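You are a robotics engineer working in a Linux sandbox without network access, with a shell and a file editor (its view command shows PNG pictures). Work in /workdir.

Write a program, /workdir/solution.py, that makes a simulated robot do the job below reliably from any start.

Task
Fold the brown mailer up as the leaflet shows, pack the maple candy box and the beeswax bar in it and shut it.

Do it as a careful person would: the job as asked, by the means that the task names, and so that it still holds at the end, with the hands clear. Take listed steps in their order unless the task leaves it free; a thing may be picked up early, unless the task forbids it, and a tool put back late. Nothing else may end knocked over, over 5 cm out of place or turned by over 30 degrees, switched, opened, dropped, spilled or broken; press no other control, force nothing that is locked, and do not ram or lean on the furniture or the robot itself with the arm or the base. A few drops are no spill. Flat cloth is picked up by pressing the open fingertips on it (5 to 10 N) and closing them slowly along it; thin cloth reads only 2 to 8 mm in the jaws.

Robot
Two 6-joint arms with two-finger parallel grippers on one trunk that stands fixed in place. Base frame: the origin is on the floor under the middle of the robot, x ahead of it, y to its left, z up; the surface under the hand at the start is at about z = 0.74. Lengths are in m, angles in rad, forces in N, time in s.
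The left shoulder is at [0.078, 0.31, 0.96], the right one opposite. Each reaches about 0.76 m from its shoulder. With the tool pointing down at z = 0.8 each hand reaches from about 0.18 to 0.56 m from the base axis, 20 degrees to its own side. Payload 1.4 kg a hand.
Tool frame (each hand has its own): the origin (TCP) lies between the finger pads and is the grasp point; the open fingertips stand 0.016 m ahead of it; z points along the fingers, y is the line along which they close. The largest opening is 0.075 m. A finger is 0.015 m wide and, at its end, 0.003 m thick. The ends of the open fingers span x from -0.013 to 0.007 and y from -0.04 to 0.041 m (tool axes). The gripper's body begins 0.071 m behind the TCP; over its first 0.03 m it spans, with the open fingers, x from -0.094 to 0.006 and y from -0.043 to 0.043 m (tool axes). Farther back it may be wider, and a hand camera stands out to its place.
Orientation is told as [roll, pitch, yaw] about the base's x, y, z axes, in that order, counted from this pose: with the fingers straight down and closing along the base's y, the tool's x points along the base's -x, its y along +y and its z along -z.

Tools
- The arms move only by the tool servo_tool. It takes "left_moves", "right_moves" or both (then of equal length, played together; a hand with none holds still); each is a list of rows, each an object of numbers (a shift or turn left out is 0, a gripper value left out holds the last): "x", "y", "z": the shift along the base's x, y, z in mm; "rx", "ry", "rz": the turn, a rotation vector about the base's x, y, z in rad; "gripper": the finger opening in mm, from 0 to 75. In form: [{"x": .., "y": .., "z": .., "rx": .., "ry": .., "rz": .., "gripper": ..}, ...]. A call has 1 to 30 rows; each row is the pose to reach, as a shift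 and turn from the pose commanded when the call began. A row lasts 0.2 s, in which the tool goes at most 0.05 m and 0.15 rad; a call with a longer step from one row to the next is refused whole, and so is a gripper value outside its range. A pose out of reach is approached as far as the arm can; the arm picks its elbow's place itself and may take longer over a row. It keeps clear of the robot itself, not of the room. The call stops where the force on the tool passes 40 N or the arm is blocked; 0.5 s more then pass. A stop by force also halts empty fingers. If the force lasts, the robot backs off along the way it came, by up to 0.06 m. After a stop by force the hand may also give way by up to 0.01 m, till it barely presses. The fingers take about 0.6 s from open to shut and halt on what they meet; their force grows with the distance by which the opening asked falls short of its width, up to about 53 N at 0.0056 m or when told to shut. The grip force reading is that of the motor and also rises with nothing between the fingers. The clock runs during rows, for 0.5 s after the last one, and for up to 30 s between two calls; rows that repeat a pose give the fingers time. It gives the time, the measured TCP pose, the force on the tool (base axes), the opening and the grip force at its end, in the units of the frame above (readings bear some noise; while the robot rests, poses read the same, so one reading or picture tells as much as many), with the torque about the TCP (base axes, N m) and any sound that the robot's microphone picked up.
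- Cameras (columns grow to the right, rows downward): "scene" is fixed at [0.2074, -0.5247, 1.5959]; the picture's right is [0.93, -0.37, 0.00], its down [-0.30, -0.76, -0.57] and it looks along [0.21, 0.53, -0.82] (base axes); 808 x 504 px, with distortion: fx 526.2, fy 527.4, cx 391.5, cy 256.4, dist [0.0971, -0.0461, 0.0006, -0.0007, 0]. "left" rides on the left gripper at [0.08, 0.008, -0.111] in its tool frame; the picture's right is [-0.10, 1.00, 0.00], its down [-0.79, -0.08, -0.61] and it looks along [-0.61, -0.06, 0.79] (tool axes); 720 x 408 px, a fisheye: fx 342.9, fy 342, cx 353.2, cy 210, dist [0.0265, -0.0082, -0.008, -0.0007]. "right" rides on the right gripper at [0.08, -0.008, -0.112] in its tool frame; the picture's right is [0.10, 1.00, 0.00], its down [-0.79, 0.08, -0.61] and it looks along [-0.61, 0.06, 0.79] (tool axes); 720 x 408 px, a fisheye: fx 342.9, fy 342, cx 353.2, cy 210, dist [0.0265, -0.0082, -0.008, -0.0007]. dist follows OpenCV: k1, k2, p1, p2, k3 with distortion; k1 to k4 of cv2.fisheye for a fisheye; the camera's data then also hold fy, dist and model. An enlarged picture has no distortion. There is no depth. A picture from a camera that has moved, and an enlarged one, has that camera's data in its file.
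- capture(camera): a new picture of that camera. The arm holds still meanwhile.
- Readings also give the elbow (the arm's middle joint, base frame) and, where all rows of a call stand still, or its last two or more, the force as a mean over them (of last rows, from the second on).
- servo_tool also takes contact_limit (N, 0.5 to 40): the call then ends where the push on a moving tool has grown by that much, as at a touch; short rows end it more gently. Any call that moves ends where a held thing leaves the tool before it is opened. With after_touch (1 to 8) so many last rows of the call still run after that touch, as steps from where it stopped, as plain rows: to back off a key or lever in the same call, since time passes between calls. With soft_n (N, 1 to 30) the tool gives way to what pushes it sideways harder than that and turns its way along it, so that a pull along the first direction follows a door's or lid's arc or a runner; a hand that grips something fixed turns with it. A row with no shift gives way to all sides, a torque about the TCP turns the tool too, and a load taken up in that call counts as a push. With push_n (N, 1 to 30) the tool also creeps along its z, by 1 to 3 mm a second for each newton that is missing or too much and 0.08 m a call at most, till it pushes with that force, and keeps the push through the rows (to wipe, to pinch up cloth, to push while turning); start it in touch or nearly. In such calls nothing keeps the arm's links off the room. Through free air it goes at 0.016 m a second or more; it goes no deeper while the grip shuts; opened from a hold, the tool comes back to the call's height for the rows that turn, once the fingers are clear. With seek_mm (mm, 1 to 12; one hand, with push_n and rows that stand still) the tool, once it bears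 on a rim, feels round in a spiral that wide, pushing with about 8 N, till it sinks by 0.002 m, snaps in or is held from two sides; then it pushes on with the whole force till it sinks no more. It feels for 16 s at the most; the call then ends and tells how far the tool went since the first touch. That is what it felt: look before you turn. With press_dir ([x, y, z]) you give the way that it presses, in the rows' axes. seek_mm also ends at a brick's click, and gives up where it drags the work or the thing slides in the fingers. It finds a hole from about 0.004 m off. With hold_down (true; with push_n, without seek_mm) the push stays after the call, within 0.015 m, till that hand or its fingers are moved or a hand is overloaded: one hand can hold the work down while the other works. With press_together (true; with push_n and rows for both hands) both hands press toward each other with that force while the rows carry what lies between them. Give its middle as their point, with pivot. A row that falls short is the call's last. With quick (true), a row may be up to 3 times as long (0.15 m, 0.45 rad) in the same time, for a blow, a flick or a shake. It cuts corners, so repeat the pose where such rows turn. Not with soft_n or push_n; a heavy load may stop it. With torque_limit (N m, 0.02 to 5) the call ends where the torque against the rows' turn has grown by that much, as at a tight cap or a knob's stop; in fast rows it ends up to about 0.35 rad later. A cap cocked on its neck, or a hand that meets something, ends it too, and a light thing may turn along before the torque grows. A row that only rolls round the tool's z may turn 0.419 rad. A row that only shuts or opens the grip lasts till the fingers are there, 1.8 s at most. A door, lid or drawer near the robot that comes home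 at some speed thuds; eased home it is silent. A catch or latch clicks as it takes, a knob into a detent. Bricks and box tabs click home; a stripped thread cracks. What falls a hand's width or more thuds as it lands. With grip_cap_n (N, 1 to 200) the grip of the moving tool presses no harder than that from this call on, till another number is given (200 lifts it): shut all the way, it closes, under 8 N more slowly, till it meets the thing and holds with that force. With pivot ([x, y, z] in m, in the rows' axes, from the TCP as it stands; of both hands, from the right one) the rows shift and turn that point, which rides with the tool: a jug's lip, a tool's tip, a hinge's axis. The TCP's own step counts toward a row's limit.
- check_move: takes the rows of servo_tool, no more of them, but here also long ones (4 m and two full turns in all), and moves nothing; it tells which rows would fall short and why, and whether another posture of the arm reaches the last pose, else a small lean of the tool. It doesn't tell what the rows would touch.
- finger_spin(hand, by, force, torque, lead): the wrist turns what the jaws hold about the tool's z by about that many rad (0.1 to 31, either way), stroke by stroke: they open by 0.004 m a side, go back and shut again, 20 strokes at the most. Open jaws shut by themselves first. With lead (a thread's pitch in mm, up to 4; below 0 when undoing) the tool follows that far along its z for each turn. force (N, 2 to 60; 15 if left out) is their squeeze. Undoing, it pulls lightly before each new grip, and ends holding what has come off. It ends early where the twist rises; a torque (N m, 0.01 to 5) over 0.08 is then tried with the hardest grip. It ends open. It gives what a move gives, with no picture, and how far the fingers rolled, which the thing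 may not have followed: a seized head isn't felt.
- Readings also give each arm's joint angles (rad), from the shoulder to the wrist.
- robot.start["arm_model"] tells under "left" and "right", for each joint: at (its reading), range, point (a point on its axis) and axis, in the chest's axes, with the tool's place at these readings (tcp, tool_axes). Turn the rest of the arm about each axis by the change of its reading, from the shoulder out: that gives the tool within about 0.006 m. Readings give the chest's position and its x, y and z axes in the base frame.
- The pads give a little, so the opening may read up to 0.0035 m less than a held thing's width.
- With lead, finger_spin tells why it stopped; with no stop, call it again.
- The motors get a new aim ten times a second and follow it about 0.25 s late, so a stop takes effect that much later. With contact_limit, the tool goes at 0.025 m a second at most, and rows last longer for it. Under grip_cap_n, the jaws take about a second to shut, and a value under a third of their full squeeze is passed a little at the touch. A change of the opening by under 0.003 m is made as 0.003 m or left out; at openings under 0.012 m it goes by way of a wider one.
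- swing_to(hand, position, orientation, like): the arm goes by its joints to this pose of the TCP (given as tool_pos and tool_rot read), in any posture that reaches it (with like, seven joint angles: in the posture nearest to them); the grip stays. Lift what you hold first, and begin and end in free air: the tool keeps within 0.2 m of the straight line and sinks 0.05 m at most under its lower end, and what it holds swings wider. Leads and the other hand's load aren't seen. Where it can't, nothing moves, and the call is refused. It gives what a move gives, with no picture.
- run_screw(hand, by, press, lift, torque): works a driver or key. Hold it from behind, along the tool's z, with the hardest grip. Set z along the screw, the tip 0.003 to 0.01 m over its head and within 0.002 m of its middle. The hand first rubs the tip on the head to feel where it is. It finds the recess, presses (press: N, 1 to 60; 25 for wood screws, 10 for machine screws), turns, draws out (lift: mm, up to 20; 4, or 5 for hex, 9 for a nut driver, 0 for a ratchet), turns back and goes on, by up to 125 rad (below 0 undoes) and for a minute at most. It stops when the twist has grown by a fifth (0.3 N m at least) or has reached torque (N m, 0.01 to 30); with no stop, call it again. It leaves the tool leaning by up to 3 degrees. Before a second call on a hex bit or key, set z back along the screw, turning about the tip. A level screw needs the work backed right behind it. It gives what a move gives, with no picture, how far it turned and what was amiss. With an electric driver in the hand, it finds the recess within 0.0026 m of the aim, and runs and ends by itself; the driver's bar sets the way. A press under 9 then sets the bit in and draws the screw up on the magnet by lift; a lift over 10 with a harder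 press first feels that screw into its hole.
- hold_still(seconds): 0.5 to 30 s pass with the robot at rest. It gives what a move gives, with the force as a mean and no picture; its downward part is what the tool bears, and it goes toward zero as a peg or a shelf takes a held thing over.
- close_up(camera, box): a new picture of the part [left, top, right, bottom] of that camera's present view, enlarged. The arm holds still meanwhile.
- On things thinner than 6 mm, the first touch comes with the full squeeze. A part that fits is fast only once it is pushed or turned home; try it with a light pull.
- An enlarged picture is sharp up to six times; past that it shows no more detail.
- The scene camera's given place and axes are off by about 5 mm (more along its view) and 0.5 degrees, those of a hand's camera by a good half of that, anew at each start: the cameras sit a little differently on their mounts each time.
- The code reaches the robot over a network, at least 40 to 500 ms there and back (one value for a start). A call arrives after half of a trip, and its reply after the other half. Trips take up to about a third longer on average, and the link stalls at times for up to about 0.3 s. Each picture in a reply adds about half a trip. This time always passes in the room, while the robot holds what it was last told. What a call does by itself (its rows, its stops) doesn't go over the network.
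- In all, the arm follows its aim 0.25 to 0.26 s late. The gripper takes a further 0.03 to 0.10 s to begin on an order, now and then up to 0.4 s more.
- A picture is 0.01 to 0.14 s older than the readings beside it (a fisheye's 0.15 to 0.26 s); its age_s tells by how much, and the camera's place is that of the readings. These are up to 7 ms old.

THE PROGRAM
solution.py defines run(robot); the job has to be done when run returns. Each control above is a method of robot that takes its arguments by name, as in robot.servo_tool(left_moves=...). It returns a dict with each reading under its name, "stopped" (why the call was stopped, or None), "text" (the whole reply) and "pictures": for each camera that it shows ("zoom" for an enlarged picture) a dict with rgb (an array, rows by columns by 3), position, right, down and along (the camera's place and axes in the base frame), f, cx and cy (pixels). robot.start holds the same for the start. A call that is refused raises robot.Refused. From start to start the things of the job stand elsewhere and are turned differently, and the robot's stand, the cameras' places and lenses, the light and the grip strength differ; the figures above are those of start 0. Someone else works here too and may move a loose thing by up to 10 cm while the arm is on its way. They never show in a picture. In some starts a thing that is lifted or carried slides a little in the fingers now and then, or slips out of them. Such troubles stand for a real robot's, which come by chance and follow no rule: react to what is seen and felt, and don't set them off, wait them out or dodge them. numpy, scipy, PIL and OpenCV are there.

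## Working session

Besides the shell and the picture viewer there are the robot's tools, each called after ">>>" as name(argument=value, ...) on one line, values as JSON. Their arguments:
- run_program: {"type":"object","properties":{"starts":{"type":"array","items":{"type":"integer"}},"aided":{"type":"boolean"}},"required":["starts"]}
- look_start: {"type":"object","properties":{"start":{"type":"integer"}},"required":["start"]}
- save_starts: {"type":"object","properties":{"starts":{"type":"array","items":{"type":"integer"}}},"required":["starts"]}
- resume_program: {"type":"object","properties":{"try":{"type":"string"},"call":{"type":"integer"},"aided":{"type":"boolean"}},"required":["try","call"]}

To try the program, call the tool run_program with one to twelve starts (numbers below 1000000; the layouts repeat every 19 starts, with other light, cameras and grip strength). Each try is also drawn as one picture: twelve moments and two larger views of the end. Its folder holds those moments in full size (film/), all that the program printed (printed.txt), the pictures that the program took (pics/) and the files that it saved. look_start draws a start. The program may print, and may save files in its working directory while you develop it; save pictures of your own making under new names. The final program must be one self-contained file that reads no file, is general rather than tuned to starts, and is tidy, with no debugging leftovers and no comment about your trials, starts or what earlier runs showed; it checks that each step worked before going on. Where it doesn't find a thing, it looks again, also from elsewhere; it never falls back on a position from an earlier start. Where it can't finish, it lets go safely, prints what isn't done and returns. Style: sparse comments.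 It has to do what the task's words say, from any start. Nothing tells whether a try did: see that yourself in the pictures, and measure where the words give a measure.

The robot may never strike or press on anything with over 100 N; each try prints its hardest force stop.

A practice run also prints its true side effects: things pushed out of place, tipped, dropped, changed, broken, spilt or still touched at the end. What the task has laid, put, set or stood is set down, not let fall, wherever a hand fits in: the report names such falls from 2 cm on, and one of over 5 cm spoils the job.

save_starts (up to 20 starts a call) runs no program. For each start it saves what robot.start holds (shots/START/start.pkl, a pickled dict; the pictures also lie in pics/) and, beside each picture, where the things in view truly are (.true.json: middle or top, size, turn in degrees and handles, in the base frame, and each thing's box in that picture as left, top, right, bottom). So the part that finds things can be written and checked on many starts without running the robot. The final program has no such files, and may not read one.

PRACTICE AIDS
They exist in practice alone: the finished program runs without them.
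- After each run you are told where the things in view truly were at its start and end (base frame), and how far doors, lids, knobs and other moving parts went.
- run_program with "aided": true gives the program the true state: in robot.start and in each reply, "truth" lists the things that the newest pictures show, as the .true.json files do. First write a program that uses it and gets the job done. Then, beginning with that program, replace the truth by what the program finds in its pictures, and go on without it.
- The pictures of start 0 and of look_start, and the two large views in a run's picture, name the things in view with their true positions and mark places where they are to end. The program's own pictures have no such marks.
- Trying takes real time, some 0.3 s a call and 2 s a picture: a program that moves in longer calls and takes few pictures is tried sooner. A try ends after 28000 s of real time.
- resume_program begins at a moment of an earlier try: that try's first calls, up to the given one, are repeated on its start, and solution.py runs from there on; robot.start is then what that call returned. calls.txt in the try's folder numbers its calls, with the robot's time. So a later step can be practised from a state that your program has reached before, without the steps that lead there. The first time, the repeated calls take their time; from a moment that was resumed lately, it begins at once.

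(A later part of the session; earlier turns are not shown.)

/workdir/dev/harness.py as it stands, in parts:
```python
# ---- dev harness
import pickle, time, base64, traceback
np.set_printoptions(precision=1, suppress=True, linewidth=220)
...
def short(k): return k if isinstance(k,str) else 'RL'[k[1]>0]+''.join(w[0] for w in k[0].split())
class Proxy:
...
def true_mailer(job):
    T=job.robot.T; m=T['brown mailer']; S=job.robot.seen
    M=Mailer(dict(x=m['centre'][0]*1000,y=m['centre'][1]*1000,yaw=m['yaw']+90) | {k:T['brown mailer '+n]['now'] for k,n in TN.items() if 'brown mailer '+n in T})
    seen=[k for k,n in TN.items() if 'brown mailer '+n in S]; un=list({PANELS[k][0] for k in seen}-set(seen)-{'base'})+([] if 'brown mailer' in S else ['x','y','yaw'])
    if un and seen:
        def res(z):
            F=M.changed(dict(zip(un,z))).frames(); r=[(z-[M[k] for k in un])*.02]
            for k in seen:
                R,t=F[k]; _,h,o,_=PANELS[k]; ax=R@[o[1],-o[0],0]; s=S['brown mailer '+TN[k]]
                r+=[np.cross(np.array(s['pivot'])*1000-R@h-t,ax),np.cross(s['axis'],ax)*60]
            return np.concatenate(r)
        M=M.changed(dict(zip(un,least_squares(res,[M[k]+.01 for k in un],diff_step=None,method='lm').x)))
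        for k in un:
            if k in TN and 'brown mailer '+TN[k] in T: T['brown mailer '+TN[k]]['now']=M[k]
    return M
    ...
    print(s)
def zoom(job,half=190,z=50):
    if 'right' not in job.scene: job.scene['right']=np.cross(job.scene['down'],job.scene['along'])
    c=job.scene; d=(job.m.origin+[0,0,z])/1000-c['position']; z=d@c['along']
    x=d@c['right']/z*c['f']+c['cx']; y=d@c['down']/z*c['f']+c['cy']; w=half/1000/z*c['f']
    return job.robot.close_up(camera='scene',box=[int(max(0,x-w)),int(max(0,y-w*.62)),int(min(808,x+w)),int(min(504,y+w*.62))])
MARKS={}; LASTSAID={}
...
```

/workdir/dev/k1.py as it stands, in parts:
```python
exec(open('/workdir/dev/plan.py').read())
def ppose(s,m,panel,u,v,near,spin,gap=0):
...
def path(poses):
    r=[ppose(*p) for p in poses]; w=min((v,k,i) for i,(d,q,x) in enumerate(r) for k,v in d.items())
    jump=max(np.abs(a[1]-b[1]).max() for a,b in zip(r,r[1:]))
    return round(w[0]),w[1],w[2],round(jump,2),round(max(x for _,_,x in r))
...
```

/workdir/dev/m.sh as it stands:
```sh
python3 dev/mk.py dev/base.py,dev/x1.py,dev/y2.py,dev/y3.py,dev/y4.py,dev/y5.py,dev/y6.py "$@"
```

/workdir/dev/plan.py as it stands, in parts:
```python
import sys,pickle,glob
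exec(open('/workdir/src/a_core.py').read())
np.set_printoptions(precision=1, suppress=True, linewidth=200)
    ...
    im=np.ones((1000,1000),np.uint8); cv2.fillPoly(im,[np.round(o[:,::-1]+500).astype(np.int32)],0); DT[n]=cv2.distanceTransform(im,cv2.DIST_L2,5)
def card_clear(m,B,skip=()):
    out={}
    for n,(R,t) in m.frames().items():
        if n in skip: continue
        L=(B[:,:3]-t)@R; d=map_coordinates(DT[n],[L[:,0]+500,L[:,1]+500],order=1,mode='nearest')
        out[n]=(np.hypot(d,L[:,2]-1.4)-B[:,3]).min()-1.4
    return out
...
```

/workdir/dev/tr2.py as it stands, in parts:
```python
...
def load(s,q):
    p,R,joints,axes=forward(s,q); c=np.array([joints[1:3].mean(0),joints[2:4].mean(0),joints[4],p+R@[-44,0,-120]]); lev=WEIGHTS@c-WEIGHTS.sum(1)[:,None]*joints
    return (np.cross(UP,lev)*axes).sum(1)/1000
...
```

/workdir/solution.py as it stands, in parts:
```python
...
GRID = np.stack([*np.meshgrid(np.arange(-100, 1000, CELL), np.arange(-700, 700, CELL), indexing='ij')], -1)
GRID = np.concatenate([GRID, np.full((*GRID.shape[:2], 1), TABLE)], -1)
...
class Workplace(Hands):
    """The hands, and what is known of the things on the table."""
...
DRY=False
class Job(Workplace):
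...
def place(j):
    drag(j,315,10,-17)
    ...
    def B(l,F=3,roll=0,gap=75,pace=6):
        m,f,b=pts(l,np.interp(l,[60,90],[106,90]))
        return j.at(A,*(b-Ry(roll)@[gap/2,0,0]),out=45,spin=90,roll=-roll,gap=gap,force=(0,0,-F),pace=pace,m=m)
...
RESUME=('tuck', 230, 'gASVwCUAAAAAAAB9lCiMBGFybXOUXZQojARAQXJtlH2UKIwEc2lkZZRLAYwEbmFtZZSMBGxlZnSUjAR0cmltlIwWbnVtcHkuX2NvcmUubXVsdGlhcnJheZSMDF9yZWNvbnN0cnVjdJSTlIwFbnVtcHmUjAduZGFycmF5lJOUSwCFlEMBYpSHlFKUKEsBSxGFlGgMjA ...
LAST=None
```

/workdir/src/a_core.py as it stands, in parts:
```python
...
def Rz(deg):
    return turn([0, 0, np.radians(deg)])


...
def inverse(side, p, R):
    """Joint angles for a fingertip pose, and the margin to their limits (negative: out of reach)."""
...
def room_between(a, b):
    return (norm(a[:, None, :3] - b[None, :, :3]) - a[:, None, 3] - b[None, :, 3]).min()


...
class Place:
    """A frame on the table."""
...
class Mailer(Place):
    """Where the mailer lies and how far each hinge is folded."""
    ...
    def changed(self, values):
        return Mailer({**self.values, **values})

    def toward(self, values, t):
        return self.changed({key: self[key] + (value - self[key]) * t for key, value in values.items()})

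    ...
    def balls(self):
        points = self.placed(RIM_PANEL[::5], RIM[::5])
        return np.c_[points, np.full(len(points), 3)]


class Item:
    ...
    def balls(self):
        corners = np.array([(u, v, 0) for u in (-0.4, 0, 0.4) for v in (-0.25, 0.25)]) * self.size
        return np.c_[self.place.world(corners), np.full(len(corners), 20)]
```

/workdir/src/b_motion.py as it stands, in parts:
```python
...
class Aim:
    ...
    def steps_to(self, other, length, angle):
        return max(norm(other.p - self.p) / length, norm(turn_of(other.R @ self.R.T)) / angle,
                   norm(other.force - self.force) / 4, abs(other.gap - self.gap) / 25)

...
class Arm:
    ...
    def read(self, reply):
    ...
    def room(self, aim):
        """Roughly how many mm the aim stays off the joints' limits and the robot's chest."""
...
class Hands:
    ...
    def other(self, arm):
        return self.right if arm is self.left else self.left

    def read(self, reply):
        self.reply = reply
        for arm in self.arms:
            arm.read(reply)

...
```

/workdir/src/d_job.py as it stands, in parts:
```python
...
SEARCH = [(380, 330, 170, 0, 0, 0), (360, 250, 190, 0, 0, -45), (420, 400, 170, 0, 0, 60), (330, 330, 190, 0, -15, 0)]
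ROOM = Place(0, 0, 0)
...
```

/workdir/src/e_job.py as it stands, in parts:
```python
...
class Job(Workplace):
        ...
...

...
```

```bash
        self.stand_by(self.other(arm))
        self.take_front(arm)
        self.go(arm, *[self.on_front(arm, 88, m=self.m.toward(goal, t)) for t in np.linspace(0, 1, 4)], rest=2)
        self.leave_front(arm, self.m.changed(goal))

    def stand_by(self, arm):
        self.travel({arm: self.at(arm, -10, 210, 110, out=25, spin=80, gap=75)})

    def press(self, arm, u, v, force, yaw=0, gap=70, out=40):
        """Holds a flat panel down."""
        aim = self.at(arm, u, v, 5, out=out, spin=90, yaw=yaw, gap=gap, pace=4)
        self.travel({arm: aim.shifted(UP * 25)})
        self.go(arm, aim.shifted(UP * 12, pace=12), aim, aim.shifted(force=-UP * force))
        say(self, 'hold', arm)  #D
EOF
cat > src/e_job.py <<'EOF'


# ---------------------------------------------------------------- the job

class Job(Workplace):
    """The steps. Card springs back to about 0.6 of the angle that it was held at, so most folds go far past square."""

    def on_wing(self, arm, angles, gap=0, depth=30, out=90, near=-20, pace=15):
        """The fingers on both faces of the lid's wing, with the hinges at these angles."""
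        return self.at(arm, 178, 77 + depth, 1.4, out=out, near=near, gap=gap, pace=pace,
                       m=self.m.changed(angles), panel=('wing', arm.side))

    def take_wing(self, arm, angle):
        """Pinches the wing and turns it to the angle."""
        wing = 'wing', arm.side
        out = 90 - angle + self.m[wing]
        self.travel({arm: self.on_wing(arm, {}, 60, 80, out)})
        self.go(arm, self.on_wing(arm, {}, 60, 30, out), self.on_wing(arm, {wing: angle}), rest=3)
        say(self, 'take wing', arm)  #D
        check(arm.has_card(), 'the fingers missed the wing')

    def lift_wing(self, attempt):
        """Lifts the edge of the right wing off the table, so that it serves as a handle."""
        arm, push = self.right, 7 + 1.5 * (attempt % 3)

        def aim(v, z, force=(0, 0, 0), pace=4):
            return self.at(arm, 181, v, z, out=10, gap=60, finger=1, force=force, pace=pace)

        def arc(angle, inward, up=0.5):
            return aim(77 + 54 * cos(angle), 54 * sin(angle), pace=8, force=(
                0, -inward * cos(0.75 * angle) - up * sin(angle), up * cos(angle) - inward * sin(0.75 * angle)))

        self.travel({arm: aim(145, 25)})
        self.press(self.left, 178, 30, 22, yaw=20)
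        self.go(arm, aim(141, 0, (0, 0, -1)), aim(126, 0, (0, 0, -1)), aim(131, 0, (0, -push, -1)))
        say(self, 'touch', arm, 1)  #D
        self.go(arm, *[arc(angle, push) for angle in range(8, 66, 8)], rest=5)
        say(self, 'lift', arm, 1)  #D
        self.go(arm, arc(32, push, 0), arc(32, 0, 0), aim(146, 45, pace=15))
        self.lift(self.left)
        self.look({('wing', RIGHT): 25})

    def fold_back(self, attempt):
        """Folds the back wall by the right wing."""
        arm, holder, wing = self.right, self.left, ('wing', RIGHT)

        def lean(back):
            return np.interp(back, [0, 30, 70, 100, 130], [52, 45, 15, -8, -15])

        def aim(back, gap=0, lid=None, depth=30, down=0, effort=1, rest=0, pace=12):
            lid = lid or np.interp(back, [0, 70, 100], [0, 70, 90])
            m = self.m.changed({'back': back, 'lid': lid - back, wing: lean(back)})
            bend = back - lid
            push = effort * (0.080 * min(back / 2, back - rest) + 0.072 * np.clip(bend - 0.4 * rest, 0, max(17, bend / 2)))
            if back < 90:
                force = -push * sin(back), 0, push * cos(back)
            else:
                down = min(down, push / max(-cos(back), 1e-3))
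                force = -(push + down * cos(back)) / sin(back), 0, -down
            return self.at(arm, *m.point(wing, 178, 77 + depth, 1.4, RIGHT), out=90 - lean(back), near=-20, roll=lid,
                           gap=gap, force=force, pace=pace, m=m)

        if self.m['back'] < 20:
            self.bring(np.clip(self.far - 305, 280, 325), 10, -17)
            retry(lambda: self.m[wing] > 14, self.lift_wing, 5, self.recover)
            under = [self.at(arm, 178, v, z, out=out, near=-20, gap=50, finger=1, pace=10)
                     for v, z, out in ((150, 25, 30), (140, 7, 35), (110, 12, 38))]
            self.travel({arm: under[0]})
            self.press(holder, -25, 25, 25, yaw=25, gap=56)
            self.go(arm, *under, aim(0, 14), aim(0), rest=3)
            say(self, 'pinch', arm)  #D
            check(arm.has_card(), 'the fingers missed the wing')
        else:
            self.stand_by(arm)
            self.press(holder, -25, 25, 25, yaw=25, gap=56)
            self.take_wing(arm, lean(self.m['back'] + self.m['lid']))
        self.go(arm, *[aim(back) for back in range(10, 121, 10) if back > self.m['back']], aim(120, down=10))
        say(self, 'down', arm)  #D
        self.m = self.m.changed({'back': 78, 'lid': -26, wing: -2})
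        self.go(holder, holder.aim.shifted(), self.at(holder, -30, 200, 60, out=40, spin=90, yaw=10))
        self.go(arm, aim(130, down=12, pace=8), aim(140, down=14, pace=8), aim(148, down=14, pace=8), rest=2)
        for down in (17, 20, 23, 26):
            if self.where(arm)[2] > 96:
                self.go(arm, aim(152, down=down, effort=down / 14), rest=2)
        self.go(arm, aim(150, down=14))
        self.wait(8)
        say(self, 'held', arm)  #D
        self.go(arm, *[aim(back, down=6, rest=85) for back in (140, 130, 120)], aim(110, lid=80, effort=0),
                aim(95, lid=65, effort=0))
        self.go(arm, aim(95, 40, lid=65, effort=0), aim(95, 40, lid=65, depth=85, effort=0))
        self.look()

    def tip_forward(self, attempt):
        """Starts the front crease: holds the front wall flat and tips the rest up over it."""
        arm, holder, wing = self.right, self.left, ('wing', RIGHT)
        self.bring(385, 0, 0)

        def aim(tilt):
            angles = {'back': self.m['back'] + 5 + min(tilt / 2, 10), 'lid': self.m['lid'] - 0.4 * tilt, wing: 35}
            return self.on_wing(arm, angles).turned(self.m.world([-54, 0, 1.4]), turn(-self.m.R[:, 1] * np.radians(tilt)))

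        self.stand_by(arm)
        self.press(holder, -78, 30, 15 + 4 * attempt, out=48, gap=20, yaw=22)
        self.take_wing(arm, 35)
        self.go(arm, *map(aim, range(10, 56, 5)), rest=15)
        say(self, 'up', arm)  #D
        self.go(arm, *map(aim, (45, 35, 25)))
        self.go(holder, holder.aim.shifted(), holder.aim.shifted(self.m.R @ [0, 50, 60]))
        self.go(arm, *map(aim, (15, 5, 0)), self.on_wing(arm, {}, 60, 30, 55), self.on_wing(arm, {}, 60, 90, 55))
        self.look({'front': 26, wing: 9, 'x': self.m['x'] + 15})

    def fold_front(self, attempt):
        arm, holder = self.right, self.left
        retry(lambda: self.m['front'] > 16, self.tip_forward, 3, self.recover)

        def aim(angle, radius=50, push=None, rest=self.m['front']):
            push = 0.1 * np.clip(angle - rest, 0, angle / 2) if push is None else push
            return self.at(arm, -54 - radius * cos(angle) - 4 * sin(angle), 45, 1.4 + radius * sin(angle) - 2 * cos(angle),
                           out=35, spin=90, roll=np.interp(angle, [30, 90, 140], [3, 15, 0]), pace=8,
                           force=Ry(angle) @ [0.15 * push, 0, push], m=self.m.changed({'front': angle}))

        first = self.m['front'] - 16
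        self.stand_by(arm)
        self.press(holder, 20, 60, 26, out=35, gap=10, yaw=10)
        self.travel({arm: aim(first + 12, 75, 0)})
        self.go(arm, aim(first, 66, 0))
        say(self, 'low', arm)  #D
        self.go(arm, *[aim(angle) for angle in range(20, 131, 10) if angle > first],
                aim(140, push=9), aim(146, push=16 + 3 * attempt))
        self.wait(9)
        say(self, 'held', arm)  #D
        self.go(arm, *[aim(angle, rest=88) for angle in range(140, 60, -10)], aim(70, 95, 0))
        self.lift(holder)
        self.look({'front': 85})

    def fold_ear(self, arm, wall, top):
        """Pushes an ear round with a fingertip."""
        ear, way = (wall + ' ear', arm.side), 1 if wall == 'back' else -1

        def aim(angle, radius=38, rest=self.m[ear], pace=9):
            push = 0.87 * np.clip(angle - rest, 0, max(13, angle / 2)) / radius
            if wall == 'back':
                point = 81, 85 + radius, 1.4 - np.interp(angle, [0, 90, 145], [8, 5, 7])
                lean = {'out': 56, 'yaw': np.interp(angle, [0, 40, 145], [-10, 5, 36])}
            else:
                point = -70, 85 + radius, -3.6
                lean = {'out': 45, 'spin': np.interp(angle, [50, 120], [108, 65])}
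            return self.at(arm, *self.m.changed({ear: angle}).point(ear, *point, arm.side), pace=pace,
                           m=self.m.changed({ear: max(angle, rest)}),  #D
                           force=(-way * push * cos(angle), -push * sin(angle), 0), **lean)

        start = self.m[ear]
        self.travel({arm: aim(start - 14, 68)})
        self.go(arm, aim(start - 18, pace=15), *map(aim, np.arange(top, start, -10)[::-1]))
        self.wait(6)
        say(self, 'held ' + wall, arm)  #D
        self.go(arm, *[aim(angle, rest=92) for angle in np.arange(top - 10, 60, -10)], aim(60, 62, rest=92))
        self.m = self.m.changed({ear: 92})

    def fold_ears(self, arm, attempt):
        self.bring(382, 0, 0)
        self.press(self.other(arm), 0, 150, 24, out=35)
        for wall in ('back', 'front'):
            if not self.ear_in(wall, arm.side):
                self.fold_ear(arm, wall, 158 + 8 * attempt)
        self.lift(self.other(arm))
        self.look()

    def ear_in(self, wall, side):
        return self.m[wall + ' ear', side] > 83

    def stand_lid(self, attempt):
        """Brings the back wall and the lid upright, and bends the right wing out of the side wall's way."""
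        arm, holder, wing = self.right, self.left, ('wing', RIGHT)

        def aim(m, gap=0, depth=30):
            return self.on_wing(arm, {'back': m['back'], 'lid': m['lid'], wing: lean(m)}, gap, depth)

        def lean(m):
            return np.interp(m['back'] + m['lid'], [45, 92, 106], [30, -6, -26])

        self.press(holder, -8, 147, 24, out=45, gap=60)
        self.take_wing(arm, lean(self.m))
        self.go(arm, *[aim(self.m.toward({'back': 92, 'lid': 15 + 10 * attempt}, t)) for t in np.linspace(0.1, 1, 8)])
        self.wait(4)
        say(self, 'forward', arm)  #D
        upright = {'back': 89, 'lid': 1}
        self.go(arm, aim(upright), aim(upright, 50), aim(upright, 50, 80))
        self.lift(holder)
        self.look({'back': 86, 'lid': 1, wing: -5})

    def roll_side(self, arm, attempt):
        """Stands a side wall up, rolls it over the ears and presses its tabs home."""
        holder, side = self.other(arm), arm.side
        outer, top, inner = (('outer', side), ('top', side), ('inner', side))

        def scoop(v, z, yaw=20, pace=12):
            return self.at(arm, -8, v, z, out=52, yaw=yaw, pace=pace)

        def curl(wall, fold, gap=None, out=None, grip=None, depth=38, near=44, push=0, force=(0, 0, 0), pace=10):
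            """The inboard finger on the inner wall; with grip, the outboard one that far up the outer wall."""
            share = np.interp(fold, [0, 24, 102, 155], [0, 12, 80, 80])
            m = self.m.changed({outer: wall, top: share, inner: fold - share})
            u = np.interp(near, [10, 44], [-8, 30])
            point = m.point(inner, u, 158.2 + depth, 0, side)
            if grip:
                across = m.point(outer, u, 88.3 + grip, 0, side) - point
                gap, out = norm(across), np.degrees(np.arctan2(-across[2], across[1]))
            return self.at(arm, *point, out=out, near=near, gap=gap, finger=-1, m=m, pace=pace,
                           force=force + Rx(wall + fold) @ [0, 0, push])

        def squeeze(z, gap, out, pace=30):
            return self.at(arm, 30, 90, z, near=44, out=out, gap=gap, finger=1, pace=pace,
                           force=(0, -1, -1.5 if gap > 25 else 0))

        def palm(z, down=0, gap=0, pace=5):
            return self.at(arm, 30, 85, z, near=44, gap=gap, force=(0, 0, -down), pace=pace, back=85)

        self.bring(384, 0, 0)
        self.travel({arm: scoop(240, 40)})
        for each in self.arms:
            self.settle(each)
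        self.take_front(holder)
        tipped = self.on_front(holder, 88, force=1.5).turned(self.m.world([0, -88 * side, 0]),
                                                             turn(self.m.R[:, 0] * np.radians(7) * side))
        self.go(holder, self.on_front(holder, 88), tipped, rest=2)
        self.go(arm, scoop(240, 25), scoop(235, 11, pace=6), scoop(198, 11, 15))
        self.move({arm: [curl(15, 10, 0, 55, near=10)], holder: [self.on_front(holder, 86)]})
        self.go(holder, self.on_front(holder, 86, force=18), rest=2)
        say(self, 'set', holder)  #D
        self.go(arm, *[curl(wall, 11, gap, 50, near=near, push=1.2, force=(0.6, 0, 0))
                       for wall, gap, near in ((30, 10, 18), (45, 40, 26), (60, 72, 34), (75, 72, 42), (90, 72, 44))])
        say(self, 'up', arm, -1)  #D
        self.go(arm, *[curl(90, fold, 72, 45, push=2.8) for fold in (25, 40, 55, 70)],
                curl(90, 85, 72, 40, push=2.8, force=(0, -0.5, 0)),
                curl(90, 102, 68, 35, depth=42, push=2.8, force=(0, -1, 0)))
        say(self, '102', arm, -1)  #D
        self.go(arm, curl(90, 118, grip=24, depth=46, force=(0, -1, -2.5), pace=6),
                curl(90, 135, grip=20, depth=50, force=(0, -1, -2), pace=6), squeeze(14, 40, 4, pace=5),
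                squeeze(14, 34, 0), squeeze(14, 28, 0), squeeze(15, 22, 0), squeeze(16, 16, 3), squeeze(16, 10, 6),
                squeeze(16, 10, 6).shifted(gap=0), rest=4)
        say(self, 'squeezed', arm, -1)  #D
        if arm.gap < 13:
            self.go(arm, palm(14), grip_cap_n=6, rest=1)
            self.go(arm, palm(12, 10), palm(12, 20), palm(12, 27), rest=2)
            say(self, 'palm', arm)  #D
        self.go(arm, palm(14), palm(14, gap=30), palm(85, gap=30, pace=15), grip_cap_n=200)
        self.leave_front(holder)
        self.look({outer: 90, top: 90, inner: 90, 'front': 89, 'back': 89, ('front ear', side): 90, ('back ear', side): 90})

    def rolled(self, side):
        return self.m['outer', side] > 82 and self.m['top', side] + self.m['inner', side] > 160

    def on_item(self, arm, place, z, gap=75, near=25, out=0, pace=30):
        return self.at(arm, -6, 0, z, near=near, out=out, gap=gap, pace=pace, m=place)

    def search(self, item):
        """Looks the table over till it sees the item whole."""
        for posture in SEARCH:
            self.travel({arm: self.at(arm, *posture, gap=75, m=ROOM) for arm in self.arms}, rest=2)
            error, place = min((find_item(item, self.view(arm)) for arm in self.arms), key=lambda found: found[0])
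            if error < 3.5:
                item.place = place
                return
        raise Trouble(f'the {item.name} is not to be seen')

    def grips(self, item, nears):
        """The ways to grip the item, best first."""
        def merit(grip):
            arm, place, near, out = grip
            aim = self.on_item(arm, place, 4, near=near, out=out)
            room = min(arm.room(aim), arm.room(aim.shifted(UP * 45)), room_between(arm.balls(aim)[16:], self.m.balls()) + 10)
            return min(room, 30) - abs(out) / 2 - abs(near - 15) / 20 + arm.side * place.origin[1] / 100

        grip = max(((arm, Place(*item.place.origin[:2], item.place.yaw + flip), near, out) for arm in self.arms
                    for flip in (0, 180) for near in nears for out in (0, -5, 5, -10, 10)), key=merit)
        check(merit(grip) > 3, f'the {item.name} is out of reach')
        return grip

    def pick(self, item, nears):
        """Takes the item up, once a look from just above shows it where it is expected."""
        for _ in range(6):
            if not item.place:
                self.search(item)
            arm, place, near, out = self.grips(item, nears)
            self.travel({arm: self.on_item(arm, place, 45, near=near, out=out)}, rest=2)
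            error, item.place = find_item(item, self.view(arm))
            dev_item(self, item, error, near, out)  #D
            if error > 3:
                item.place = None
                continue
            skew = (item.place.yaw - place.yaw + 90) % 180 - 90
            if norm(item.place.origin - place.origin) > 15 or abs(skew) > 10:
                continue
            place = Place(*item.place.origin[:2], place.yaw + skew)
            aim = self.on_item(arm, place, 5 + abs(out) / 3, near=near, out=out, pace=10)
            self.go(arm, aim.shifted(UP * 25, pace=12), aim, rest=1)
            self.go(arm, aim.shifted(gap=0), grip_cap_n=10, rest=5)
            say(self, 'grip', arm)  #D
            if abs(arm.gap - item.size[1]) < 5:
                self.go(arm, aim.shifted(UP * 18, gap=0, pace=9), carrying=True)
                return arm, near
            self.go(arm, aim, aim.shifted(UP * 45))
        raise Trouble(f'the {item.name} could not be gripped')

    def park(self, item, attempt):
        """Sets the item down where it is out of the way and easy to take again."""
        arm, near = self.pick(item, (0, 15, 30))
        blocked = ~self.bare | (norm(GRID - self.m.origin) < 225)
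        room = cv2.distanceTransform(np.uint8(~blocked), cv2.DIST_L2, 5) * CELL
        cost = norm(GRID[..., :2] - [460, 410 * arm.side]) + 5 * np.maximum(70 - room, 0)
        place = Place(*GRID.reshape(-1, 3)[cost.argmin(), :2], 0)
        self.travel({arm: self.on_item(arm, place, 24, 0, near)}, load=item)
        self.go(arm, self.on_item(arm, place, 4, 0, near, pace=5), carrying=True, rest=1)
        check(abs(arm.gap - item.size[1]) < 5, f'the {item.name} slipped')
        self.go(arm, self.on_item(arm, place, 4, 75, near), self.on_item(arm, place, 45, 75, near, pace=15))
        self.go(arm, arm.aim, grip_cap_n=200)
        item.place = place

    def parked(self, item):
        return item.place and abs(item.place.origin[1]) > 350 and item.place.yaw == 0

    def pack(self, item, attempt):
        """Lays the item in the box, leaning the hand inward so that the fingers clear the wall."""
        for each in self.arms:
            self.stand_by(each)
        arm, near = self.pick(item, (25,))
        width = item.size[1]
        v = 49 - 0.35 * width

        def aim(v, z, gap=0, pace=20):
            return self.at(arm, -4, v, z, near=near, out=-7, gap=gap, pace=pace)

        self.travel({arm: aim(200, 88)}, load=item)
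        self.go(arm, aim(v - 9, 88), carrying=True, rest=2)
        self.view(arm)  #D
        self.go(arm, aim(v - 2, 25, pace=12), aim(v, 9, pace=5), carrying=True, rest=1)
        say(self, 'down', arm)  #D
        self.go(arm, aim(v, 9, width + 7), rest=2)
        self.go(arm, aim(v - 10, 88, width + 7, pace=15), rest=2)
        self.view(arm)  #D
        self.go(arm, aim(170, 110, width + 7), grip_cap_n=200)
        item.place = Place(*self.m.world([0, v * arm.side, 0])[:2], self.m.yaw)
        self.look()

    def packed(self, item):
        return item.place and (np.abs(self.m.local(item.place.origin)[:2]) < [25, 62]).all()

    def bend_wings(self, attempt):
        """Turns both wings inward as far as the hands can follow."""
        def aim(arm, angle=None, gap=0, off=0):
            wing = 'wing', arm.side
            return self.at(arm, 180 + off * sin(50), 110 + off * cos(50), 1.4, out=90, near=-50, gap=gap, pace=20,
                           m=self.m.changed({wing: angle or self.m[wing]}), panel=wing)

        self.bring(382, 0, 0)
        self.travel({arm: aim(arm, gap=50, off=55) for arm in self.arms})
        self.move({arm: [aim(arm, gap=50), aim(arm)] for arm in self.arms}, rest=3)
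        say(self, 'pinch', self.left)  #D
        check(all(arm.has_card() for arm in self.arms), 'the fingers missed a wing')
        self.move({arm: [aim(arm, angle) for angle in range(15, 86, 10)] for arm in self.arms})
        self.wait(7)
        self.move({arm: [aim(arm, 70), aim(arm, 55), aim(arm, 52, 30), aim(arm, 52, 30, 65)] for arm in self.arms})
        self.look({('wing', LEFT): 48, ('wing', RIGHT): 48})

    def hold_wall(self, arm):
        """Holds the box down by the top of a side wall."""
        aim = self.at(arm, -28, 82, 70, out=55, spin=90, gap=20, pace=4)
        self.travel({arm: self.at(arm, -28, 100, 95, out=55, spin=90, gap=20)})
        self.go(arm, aim.shifted(UP * 8, pace=10), aim, aim.shifted(force=-15 * UP))
        say(self, 'hold', arm)  #D

    def crease_wing(self, arm, attempt):
        """Squeezes a wing nearly flat on the lid, so that it springs back to square."""
        def aim(v, gap, behind, push=0, pace=10):
            return self.at(arm, 178, v, -behind, out=90, near=-22, gap=gap, finger=1, force=(0, -push, 0),
                           panel='lid', pace=pace)

        self.hold_wall(self.other(arm))
        self.travel({arm: aim(140, 34, 7)})
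        self.go(arm, aim(102, 34, 7), aim(78, 42, 5, 2), aim(55, 42, 2, 3), aim(40, 36, 0, 2), aim(34, 32, 0, 1.5),
                aim(34, 25 - 5 * attempt, 0, 1), rest=3)
        self.wait(7)
        say(self, 'held', arm)  #D
        self.go(arm, aim(36, 44, 4), aim(70, 68, 4, pace=20), aim(130, 68, 4, pace=25))
        self.lift(self.other(arm), 15)
        self.look({('wing', arm.side): 90})

    def fold_tuck(self, attempt):
        """Folds the tuck flap, leaning the lid back so that the hand can follow."""
        arm, holder = self.right, self.left

        def aim(tuck, lid=None, gap=0, off=0, push=0):
            m = self.m.changed({'tuck': tuck, 'lid': lid or min(self.m['lid'], 72 - tuck)})
            return self.at(arm, 252 + off * sin(50), 15 + off * cos(50), 1.4, out=90, near=-50, gap=gap, m=m,
                           panel='tuck').shifted(force=self.m.R[:, 0] * push, pace=20)

        start = self.m['tuck']
        self.hold_wall(holder)
        self.travel({arm: aim(start, gap=50, off=60)})
        self.go(arm, aim(start, gap=50), aim(start), rest=3)
        say(self, 'pinch', arm)  #D
        check(arm.has_card(), 'the fingers missed the tuck flap')
        self.go(arm, *[aim(tuck, push=2) for tuck in range(15, 106, 10) if tuck > start])
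        self.wait(7)
        say(self, 'held', arm)  #D
        self.go(arm, *[aim(tuck, 72 - tuck) for tuck in range(100, 49, -10)], rest=8)
        self.go(arm, aim(60, 10), aim(60, 10, 30), aim(60, 10, 30, 60))
        self.lift(holder, 15)
        self.look({'tuck': 57, 'lid': 4})

    def shut_lid(self, attempt):
        """Bears the lid down with a finger on it and one on the tuck flap, which it steers in behind the front wall."""
        arm = self.right

        def pads(lid, tuck):
            m = self.m.changed({'back': 90, 'lid': lid, 'tuck': tuck})
            return m.point('tuck', 270, 0, 0, arm.side), m.point('lid', 172, 0, 0, arm.side)

        def astride(lid, tuck, down, backward=0):
            front, rear = pads(lid, tuck)
            roll, gap = min(15, np.degrees(np.arctan2(front[2] - rear[2], rear[0] - front[0]))), min(72, norm(front - rear))
            return self.at(arm, *front + Ry(roll) @ [gap / 2, 0, 0], out=45, spin=90, roll=-roll, gap=gap,
                           m=self.m.changed({'back': 90, 'lid': lid, 'tuck': tuck}),  #D
                           force=(backward, 0, -down), pace=8)

        def on_lid(lid, down, roll=0, gap=75):
            return self.at(arm, *pads(lid, 0)[1] - Ry(roll) @ [gap / 2, 0, 0], out=45, spin=90, roll=-roll, gap=gap,
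                           m=self.m.changed({'back': 90, 'lid': lid, 'tuck': 95}),  #D
                           force=(0, 0, -down), pace=6)

        self.bring(380, 0, 0)
        self.stand_by(self.left)
        first = astride(self.m['lid'], self.m['tuck'], 0)
        self.travel({arm: first.shifted(UP * 28)})
        self.go(arm, first, astride(18, 72, 1.5), astride(30, 92, 1.5, 0.5), astride(36, 108, 2, 0.9),
                astride(40, 122, 2, 1), astride(42, 128, 2, 1), rest=1)
        say(self, '42 128', arm)  #D
        self.go(arm, astride(52, 124, 2.5, 0.6), astride(62, 121, 3.5), astride(69, 119, 4), rest=1)
        say(self, '69 119', arm)  #D
        self.go(arm, on_lid(72, 6, -18, 54), on_lid(77, 8, -4, 60), on_lid(80, 8), on_lid(90, 8), rest=3)
        self.wait(8)
        say(self, 'held', arm)  #D
        self.lift(arm, 60)
        self.look({'lid': 91, 'tuck': 89})

    def steps(self):
        """Each step's name, whether it is done, and what does it."""
        def step(name, done, action, *subject):
            return name, functools.partial(done, *subject), functools.partial(action, *subject)

        def ears_in(arm):
            return self.ear_in('back', arm.side) and self.ear_in('front', arm.side)

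        return [
            step('find the mailer', lambda: self.far, lambda attempt: (self.calibrate(), self.survey())),
            *[step(f'set the {item.name} aside', self.parked, self.park, item) for item in self.items],
            step('fold the back wall up', lambda: self.m['back'] > 68, self.fold_back),
            step('fold the front wall up', lambda: self.m['front'] > 76, self.fold_front),
            *[step(f'fold the {arm.name} ears in', ears_in, self.fold_ears, arm) for arm in self.arms[::-1]],
            step('stand the lid up', lambda: self.m['back'] > 82 and self.m['lid'] > -12, self.stand_lid),
            *[step(f'roll the {arm.name} wall', lambda arm: self.rolled(arm.side), self.roll_side, arm) for arm in self.arms],
            *[step(f'pack the {item.name}', self.packed, self.pack, item) for item in self.items],
            step('bend the wings', lambda: min(self.m['wing', LEFT], self.m['wing', RIGHT]) > 35, self.bend_wings),
            *[step(f'fold the {arm.name} wing', lambda arm: self.m['wing', arm.side] > 85, self.crease_wing, arm)
              for arm in self.arms],
            step('fold the tuck flap', lambda: self.m['tuck'] > 45, self.fold_tuck),
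            step('shut the lid', lambda: self.m['lid'] > 87, self.shut_lid)]

    def recover(self):
        self.let_go()
        if self.far:
            self.look()


def run(robot):
    job = Job(robot)
    steps = job.steps()
    try:
        while steps:
            retry(*steps[0][1:], 3, job.recover)
            del steps[0]
    except (Trouble, robot.Refused) as trouble:
        job.let_go()
        print(f'Gave up: {trouble}. Not done:', ', '.join(step[0] for step in steps))
EOF
python3 - <<'EOF'
s=open('/workdir/src/a_core.py').read()
s=s.replace("import re\n","import functools\nimport itertools\nimport re\n")
s=s.replace('''def turn(vector):''','''def check(good, complaint):
    if not good:
        raise Trouble(complaint)


def retry(done, action, attempts, recover):
    complaint = 'the step had no effect'
    for attempt in range(attempts):
        if done():
            return
        if attempt: print('   RETRY', getattr(action, 'func', action).__name__, attempt)  #D
        try:
            action(attempt)
        except Trouble as trouble:
            complaint = trouble
            print('   TROUBLE', trouble)  #D
            recover()
    check(done(), complaint)


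def turn(vector):''')
open('/workdir/src/a_core.py','w').write(s)
s=open('/workdir/src/b_motion.py').read()
s=s.replace("    back = 0\n\n","")
s=s.replace("    def weight(self, q):","    def has_card(self):\n        return 1.4 < self.gap < 6\n\n    def weight(self, q):")
s=s.replace('''        """Takes each arm through its aims."""
''','''        """Takes each arm through its aims."""
        dev_move(self, paths)  #D
        for arm, aims in paths.items():
            check(min(map(arm.room, aims)) > min(0, arm.room(arm.aim) - 1), f'the {arm.name} arm cannot reach')
''')
open('/workdir/src/b_motion.py','w').write(s)
EOF
python3 - <<'EOF'
import pickle,glob,numpy as np
g=[]
for f in sorted(glob.glob('/workdir/runs/0[4-8]*/log.pkl')):
    M,log=pickle.load(open(f,'rb'))
    g+=[r[s+'_finger_gap']*1000 for n,name,r in log if name=='servo_tool' for s in('left','right') if s+'_finger_gap' in r]
g=np.array(g); print(np.histogram(g,np.arange(-.45,4,.3)))
EOF
```

```text
(array([  0, 853,   0,   3,   0,   0,   0,   0, 248, 140,  60,   1,   0,
         0]), array([-0.45, -0.15,  0.15,  0.45,  0.75,  1.05,  1.35,  1.65,  1.95,
        2.25,  2.55,  2.85,  3.15,  3.45,  3.75]))
```

```bash
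cd /workdir && sed -i 's/1.4 < self.gap < 6/1 < self.gap < 6/' src/b_motion.py && python3 - <<'EOF'
s=open('/workdir/dev/harness.py').read()
i=s.index("def zoom(")
s=s[:i]+'''MARKS={}; LASTSAID={}; LOOKS=[]; DRY=False
def gauge(j):
    if j.robot.T:
        t=true_mailer(j); j.gauge=(t['x'],t['y'],j.m['x']-t['x'],j.m['y']-t['y'],j.m['yaw']-t['yaw']); print('gauge',np.array(j.gauge))
def gauged(j,p):
    x0,y0,dx,dy,da=j.gauge; return Rz(da)@(p-[x0,y0,0])+[x0+dx,y0+dy,0]
def true_now(j):
    t=true_mailer(j); p=gauged(j,t.origin); return t.changed(dict(x=p[0],y=p[1],yaw=t['yaw']+j.gauge[4]))
def keep(v): return dict(lens={k:x for k,x in v.lens.items() if k!='rgb'},sum=int(v.lens['rgb'].sum()),p=v.p.copy(),R=v.R.copy(),arms=v.arms)
def dev_look(j,views,expected):
    t=true_now(j); LOOKS.append(dict(step=j.step,views=[keep(v) for v in views],prior=j.m.values,truth=t.values,expected=dict(expected),n=j.robot.n))
    return t
def dev_item(j,item,error,near,out):
    t=j.robot.T.get(item.name); s=f'   item {item.name[:5]} err {error:.1f} near {near} out {out} at {item.place.origin[:2]}'
    if t: s+=f" off {(item.place.origin-gauged(j,np.array(t['centre'])*1000))[:2]} {(item.place.yaw-t['yaw']+90)%180-90:.0f}"
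    print(s)
def dev_move(j,paths):
    for arm,aims in paths.items():
        o=j.other(arm); oa=paths.get(o,[o.aim])
        r=min((arm.room(a),i) for i,a in enumerate(aims)); b=min((room_between(arm.balls(a),o.balls(oa[min(i,len(oa)-1)])),i) for i,a in enumerate(aims))
        if r[0]<15 or b[0]<10: print(f'   tight {arm.name} room {r[0]:.0f}@{r[1]} arms {b[0]:.0f}@{b[1]}',inverse(arm.side,aims[r[1]].p,aims[r[1]].R)[0].round(2).tolist())
def plain(o):
    if isinstance(o,(Aim,Place,Arm,Item)): return ('@'+type(o).__name__,plain(o.__dict__))
    if isinstance(o,dict): return {k:plain(v) for k,v in o.items() if k not in ('rgb','robot','reply') and not (k in ('left','right') and isinstance(v,Arm))}
    if isinstance(o,list): return [plain(v) for v in o]
    return o
def unplain(o):
    if isinstance(o,tuple) and len(o)==2 and isinstance(o[0],str) and o[0][0]=='@':
        x=object.__new__(globals()[o[0][1:]]); x.__dict__.update(unplain(o[1])); return x
    if isinstance(o,dict): return {k:unplain(v) for k,v in o.items()}
    if isinstance(o,list): return [unplain(v) for v in o]
    return o
def mark(job,name):
    MARKS[name]=(job.robot.n,zlib.compress(pickle.dumps((plain(job.__dict__),job.robot.T)))); say(job,'= '+name)
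TAGS='cal parkC parkB back front earsR earsL stand rollL rollR packC packB wings wingL wingR tuck shut'.split()
def restored(robot):
    d,T=pickle.loads(zlib.decompress(base64.b64decode(RESUME[2]))); job=object.__new__(Job); job.__dict__.update(unplain(d)); job.robot=robot; robot.T={**T,**robot.T}; job.left,job.right=job.arms
    return job
def todo(job): return list(zip(TAGS,job.steps()))[TAGS.index(RESUME[0])+1 if RESUME else 0:TAGS.index(LAST)+1 if LAST else None]
def run(robot):
    t0=time.time(); job=restored(Proxy(robot,RESUME[1])) if RESUME else Job(Proxy(robot))
    try:
        for job.step,step in todo(job):
            retry(*step[1:],TRIES,job.recover); mark(job,job.step)
    except Exception as e:
        print('FAILED',job.step,e if isinstance(e,Trouble) else traceback.format_exc()[-700:]); say(job,'failed')
    pickle.dump((MARKS,job.robot.log),open('log.pkl','wb')); pickle.dump(LOOKS,open('looks.pkl','wb'))
    print('real',round(time.time()-t0)); print(' '*2500)
'''
s=s.replace("import pickle, time,","import zlib, pickle, time,")
open('/workdir/dev/harness.py','w').write(s)
EOF
cat > dev/mk.py <<'EOF'
# usage: mk.py [last-step|-] [run mark]
import sys,glob,pickle,base64,os
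a=sys.argv[1:]; src=''.join(open(f).read() for f in sorted(glob.glob('src/*.py')))
res=None
if len(a)>1:
    d=glob.glob(f'runs/{a[1]}' if '_' in a[1] else f'runs/{a[1]}*')[0]; M,_=pickle.load(open(d+'/log.pkl','rb')); n,s=M[a[2]]; res=(a[2],n,base64.b64encode(s).decode()); print('resume',os.path.basename(d),n)
src+=open('dev/harness.py').read()+f"\nRESUME={res!r}\nLAST={(a[0] if a and a[0]!='-' else None)!r}\nTRIES={os.environ.get('TRIES',2)}\nTRUTH={os.environ.get('TRUTH',0)}\n"
compile(src,'solution.py','exec'); open('solution.py','w').write(src)
EOF
echo 'python3 dev/mk.py "$@"' > dev/m.sh
cat > dev/dry.py <<'EOF'
# dry run of solution.py (dev build): kinematic room, arm-arm room and card room.  S=start when not resumed
import sys,os,json
exec(open('/workdir/solution.py').read())
_p=open('/workdir/dev/plan.py').read().replace("exec(open('/workdir/src/a_core.py').read())",''); _g=dict(globals()); exec(_p,_g)
ACC={}; IMS=[]; DRAW=sys.argv[1:]; LIM=float(os.environ.get('LIM',-2))
_at=Workplace.at
def at(self,*a,**k):
    x=_at(self,*a,**k); x.m=k.get('m') if isinstance(k.get('m'),Mailer) else None; return x
Workplace.at=at
def move(self,paths,**kw):
    for i in range(max(map(len,paths.values()))):
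        goals={a:p[min(i,len(p)-1)] for a,p in paths.items()}
        n=int(max(a.aim.steps_to(g,25,.2) for a,g in goals.items()))+1
        for t in np.arange(1,n+1)/n:
            cur={a:a.aim.toward(goals[a],t) if a in goals else a.aim for a in self.arms}
            for a,g in goals.items():
                c=cur[a]; q,mg=inverse(a.side,c.p,c.R); B=_g['dense'](a.side,q,c.gap,0,20); m=getattr(g,'m',None) or self.m; self.shown=m
                d={'room':a.room(c)-28,'sing':(min(q[4],np.pi-q[4])-.3)*100,'arms':room_between(a.balls(c),self.other(a).balls(cur[self.other(a)]))-22,'table':(B[:,2]-B[:,3]).min()-740}
                if t==1 or not getattr(g,'m',None): d|={short(k):v for k,v in _g['card_clear'](m,B[:-34]).items()}|{'body/'+short(k):v-5 for k,v in _g['card_clear'](m,a.balls(c)[40:]).items()}
                if 'pa' not in self.step: d|={'item':min(room_between(a.balls(c),it.balls()) for it in self.items)-10}
                for k,v in d.items():
                    k=a.name[0]+':'+k
                    if v<ACC.get(k,(1e9,))[0]: ACC[k]=(v,i)
        for a,g in goals.items(): a.aim=g; a.p,a.R,a.gap=g.p,g.R,max(g.gap,{'C':54,'B':40}.get(self.step[-1],2))
Job.move=move; Job.settle=lambda s,a:None; Job.wait=lambda s,t:None; Job.view=lambda s,a:None
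def dev_look(j,views,expected): return j.m
def find_item(item,view): return 1,item.place
dev_item=lambda *a:None
def say(j,tag,arm=None,finger=0):
    bad=[f'{k} {v:.0f}@{i}' for k,(v,i) in sorted(ACC.items(),key=lambda kv:kv[1]) if v<LIM]
    if bad: print(f'{j.step:6s}{tag:10s}',', '.join(bad[:5]),inverse(arm.side,arm.aim.p,arm.aim.R)[0].round(2).tolist() if arm and any('room' in b or 'sing' in b for b in bad) else '')
    ACC.clear()
    if j.step+':'+tag in DRAW: IMS.extend(_g['view'](getattr(j,'shown',j.m),[a.balls(a.aim) for a in j.arms],az,el,(400,330),.7) for az,el in ((180,10),(270,5),(180,89)))
class Stub:
    n=0; time=0; T={}
    def __getattr__(s,k): return lambda **kw:{}
if RESUME: job=restored(Stub()); steps=todo(job)
else:
    S=os.environ.get('S','4'); r=Stub(); r.start=pickle.load(open(f'shots/{S}/start.pkl','rb')); job=Job(r); T={}
    for cam in('scene','left','right'):
        d=json.load(open(f'shots/{S}/pics/000_{cam}.true.json')); T|={t['name']:t for t in (d if isinstance(d,list) else d.get('things',d))}
    t=T['brown mailer']; job.m=Mailer(dict(x=t['centre'][0]*1000,y=t['centre'][1]*1000,yaw=t['yaw']+90)); job.far=job.m['x']+325; job.bare=(GRID[...,0]>job.m['x']-170)&(abs(GRID[...,1])<510)
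    for it in job.items: t=T[it.name]; it.place=Place(t['centre'][0]*1000,t['centre'][1]*1000,t['yaw'])
    for a in job.arms: a.aim=job.at(a,*SEARCH[0],gap=75,m=ROOM)
    steps=todo(job)[1:]
job.reply={"text":""}
for job.step,step in steps:
    t0=time.time()
    try: step[2](0)
    except Trouble as e: print(job.step,'TROUBLE',e)
    say(job,'end')
if IMS: _g['sheet'](IMS)
EOF
dev/m.sh && time python3 dev/dry.py
```

```text
back  pinch      r:Rw -5@2 
front moved      r:body/Rw -22@5, r:Rw -14@9, r:Rbe -6@5 
front up         r:room -19@9 [0.45, -0.45, 3.01, -0.71, 1.12, -0.27]
front hold       r:room -4@0 [-0.46, 0.67, 1.94, 0.14, 2.05, 0.84]
earsR moved      r:front -5@3 
earsR held back  r:body/Rw -5@16 
earsR held front r:Rfe -4@1 
earsL held front l:Lfe -4@1 
stand forward    r:room -74@7, r:Rw -3@7 [0.14, 0.76, 1.45, 1.31, 0.5, -2.06]
stand end        r:room -33@0 
rollL set        r:front -5@1, l:Li -4@0 
rollL up         l:Li -3@0 
rollL squeezed   l:Lbe -7@8, l:Lfe -3@8 
rollL palm       l:body/Lfe -4@0, l:Lbe -3@0, l:Lfe -2@0 
rollL end        r:front -5@0, l:body/Lfe -4@0, l:Lbe -3@0, l:Lfe -2@0 
rollR set        l:front -5@0, r:Ri -4@0 
rollR up         r:Ri -3@0 
rollR squeezed   r:Rbe -7@8, r:Rfe -3@8 
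rollR palm       r:body/Rfe -4@0, r:Rbe -3@0, r:Rfe -2@0 
rollR end        l:front -4@0, r:body/Rfe -4@0, r:Rbe -3@0, r:Rfe -2@0 
wingL held       l:body/Lw -7@4, l:Lw -6@1, l:body/tuck -4@5 
wingL end        l:body/Lw -6@0 
wingR held       r:body/Rw -7@4, r:Rw -6@1, r:body/tuck -4@5 
wingR end        r:body/Rw -6@0 
tuck  held       r:tuck -9@9, r:lid -8@9, r:body/Rw -3@9 
tuck  end        r:body/tuck -17@3, l:body/tuck -17@3, r:tuck -7@0, r:lid -6@0 
shut  42 128     l:body/tuck -17@0, r:body/tuck -17@0, r:body/lid -2@5 
shut  69 119     r:front -4@2 
shut  end        r:body/tuck -14@1, r:tuck -14@1 
real	0m31.037s
user	0m30.751s
sys	0m0.127s
```

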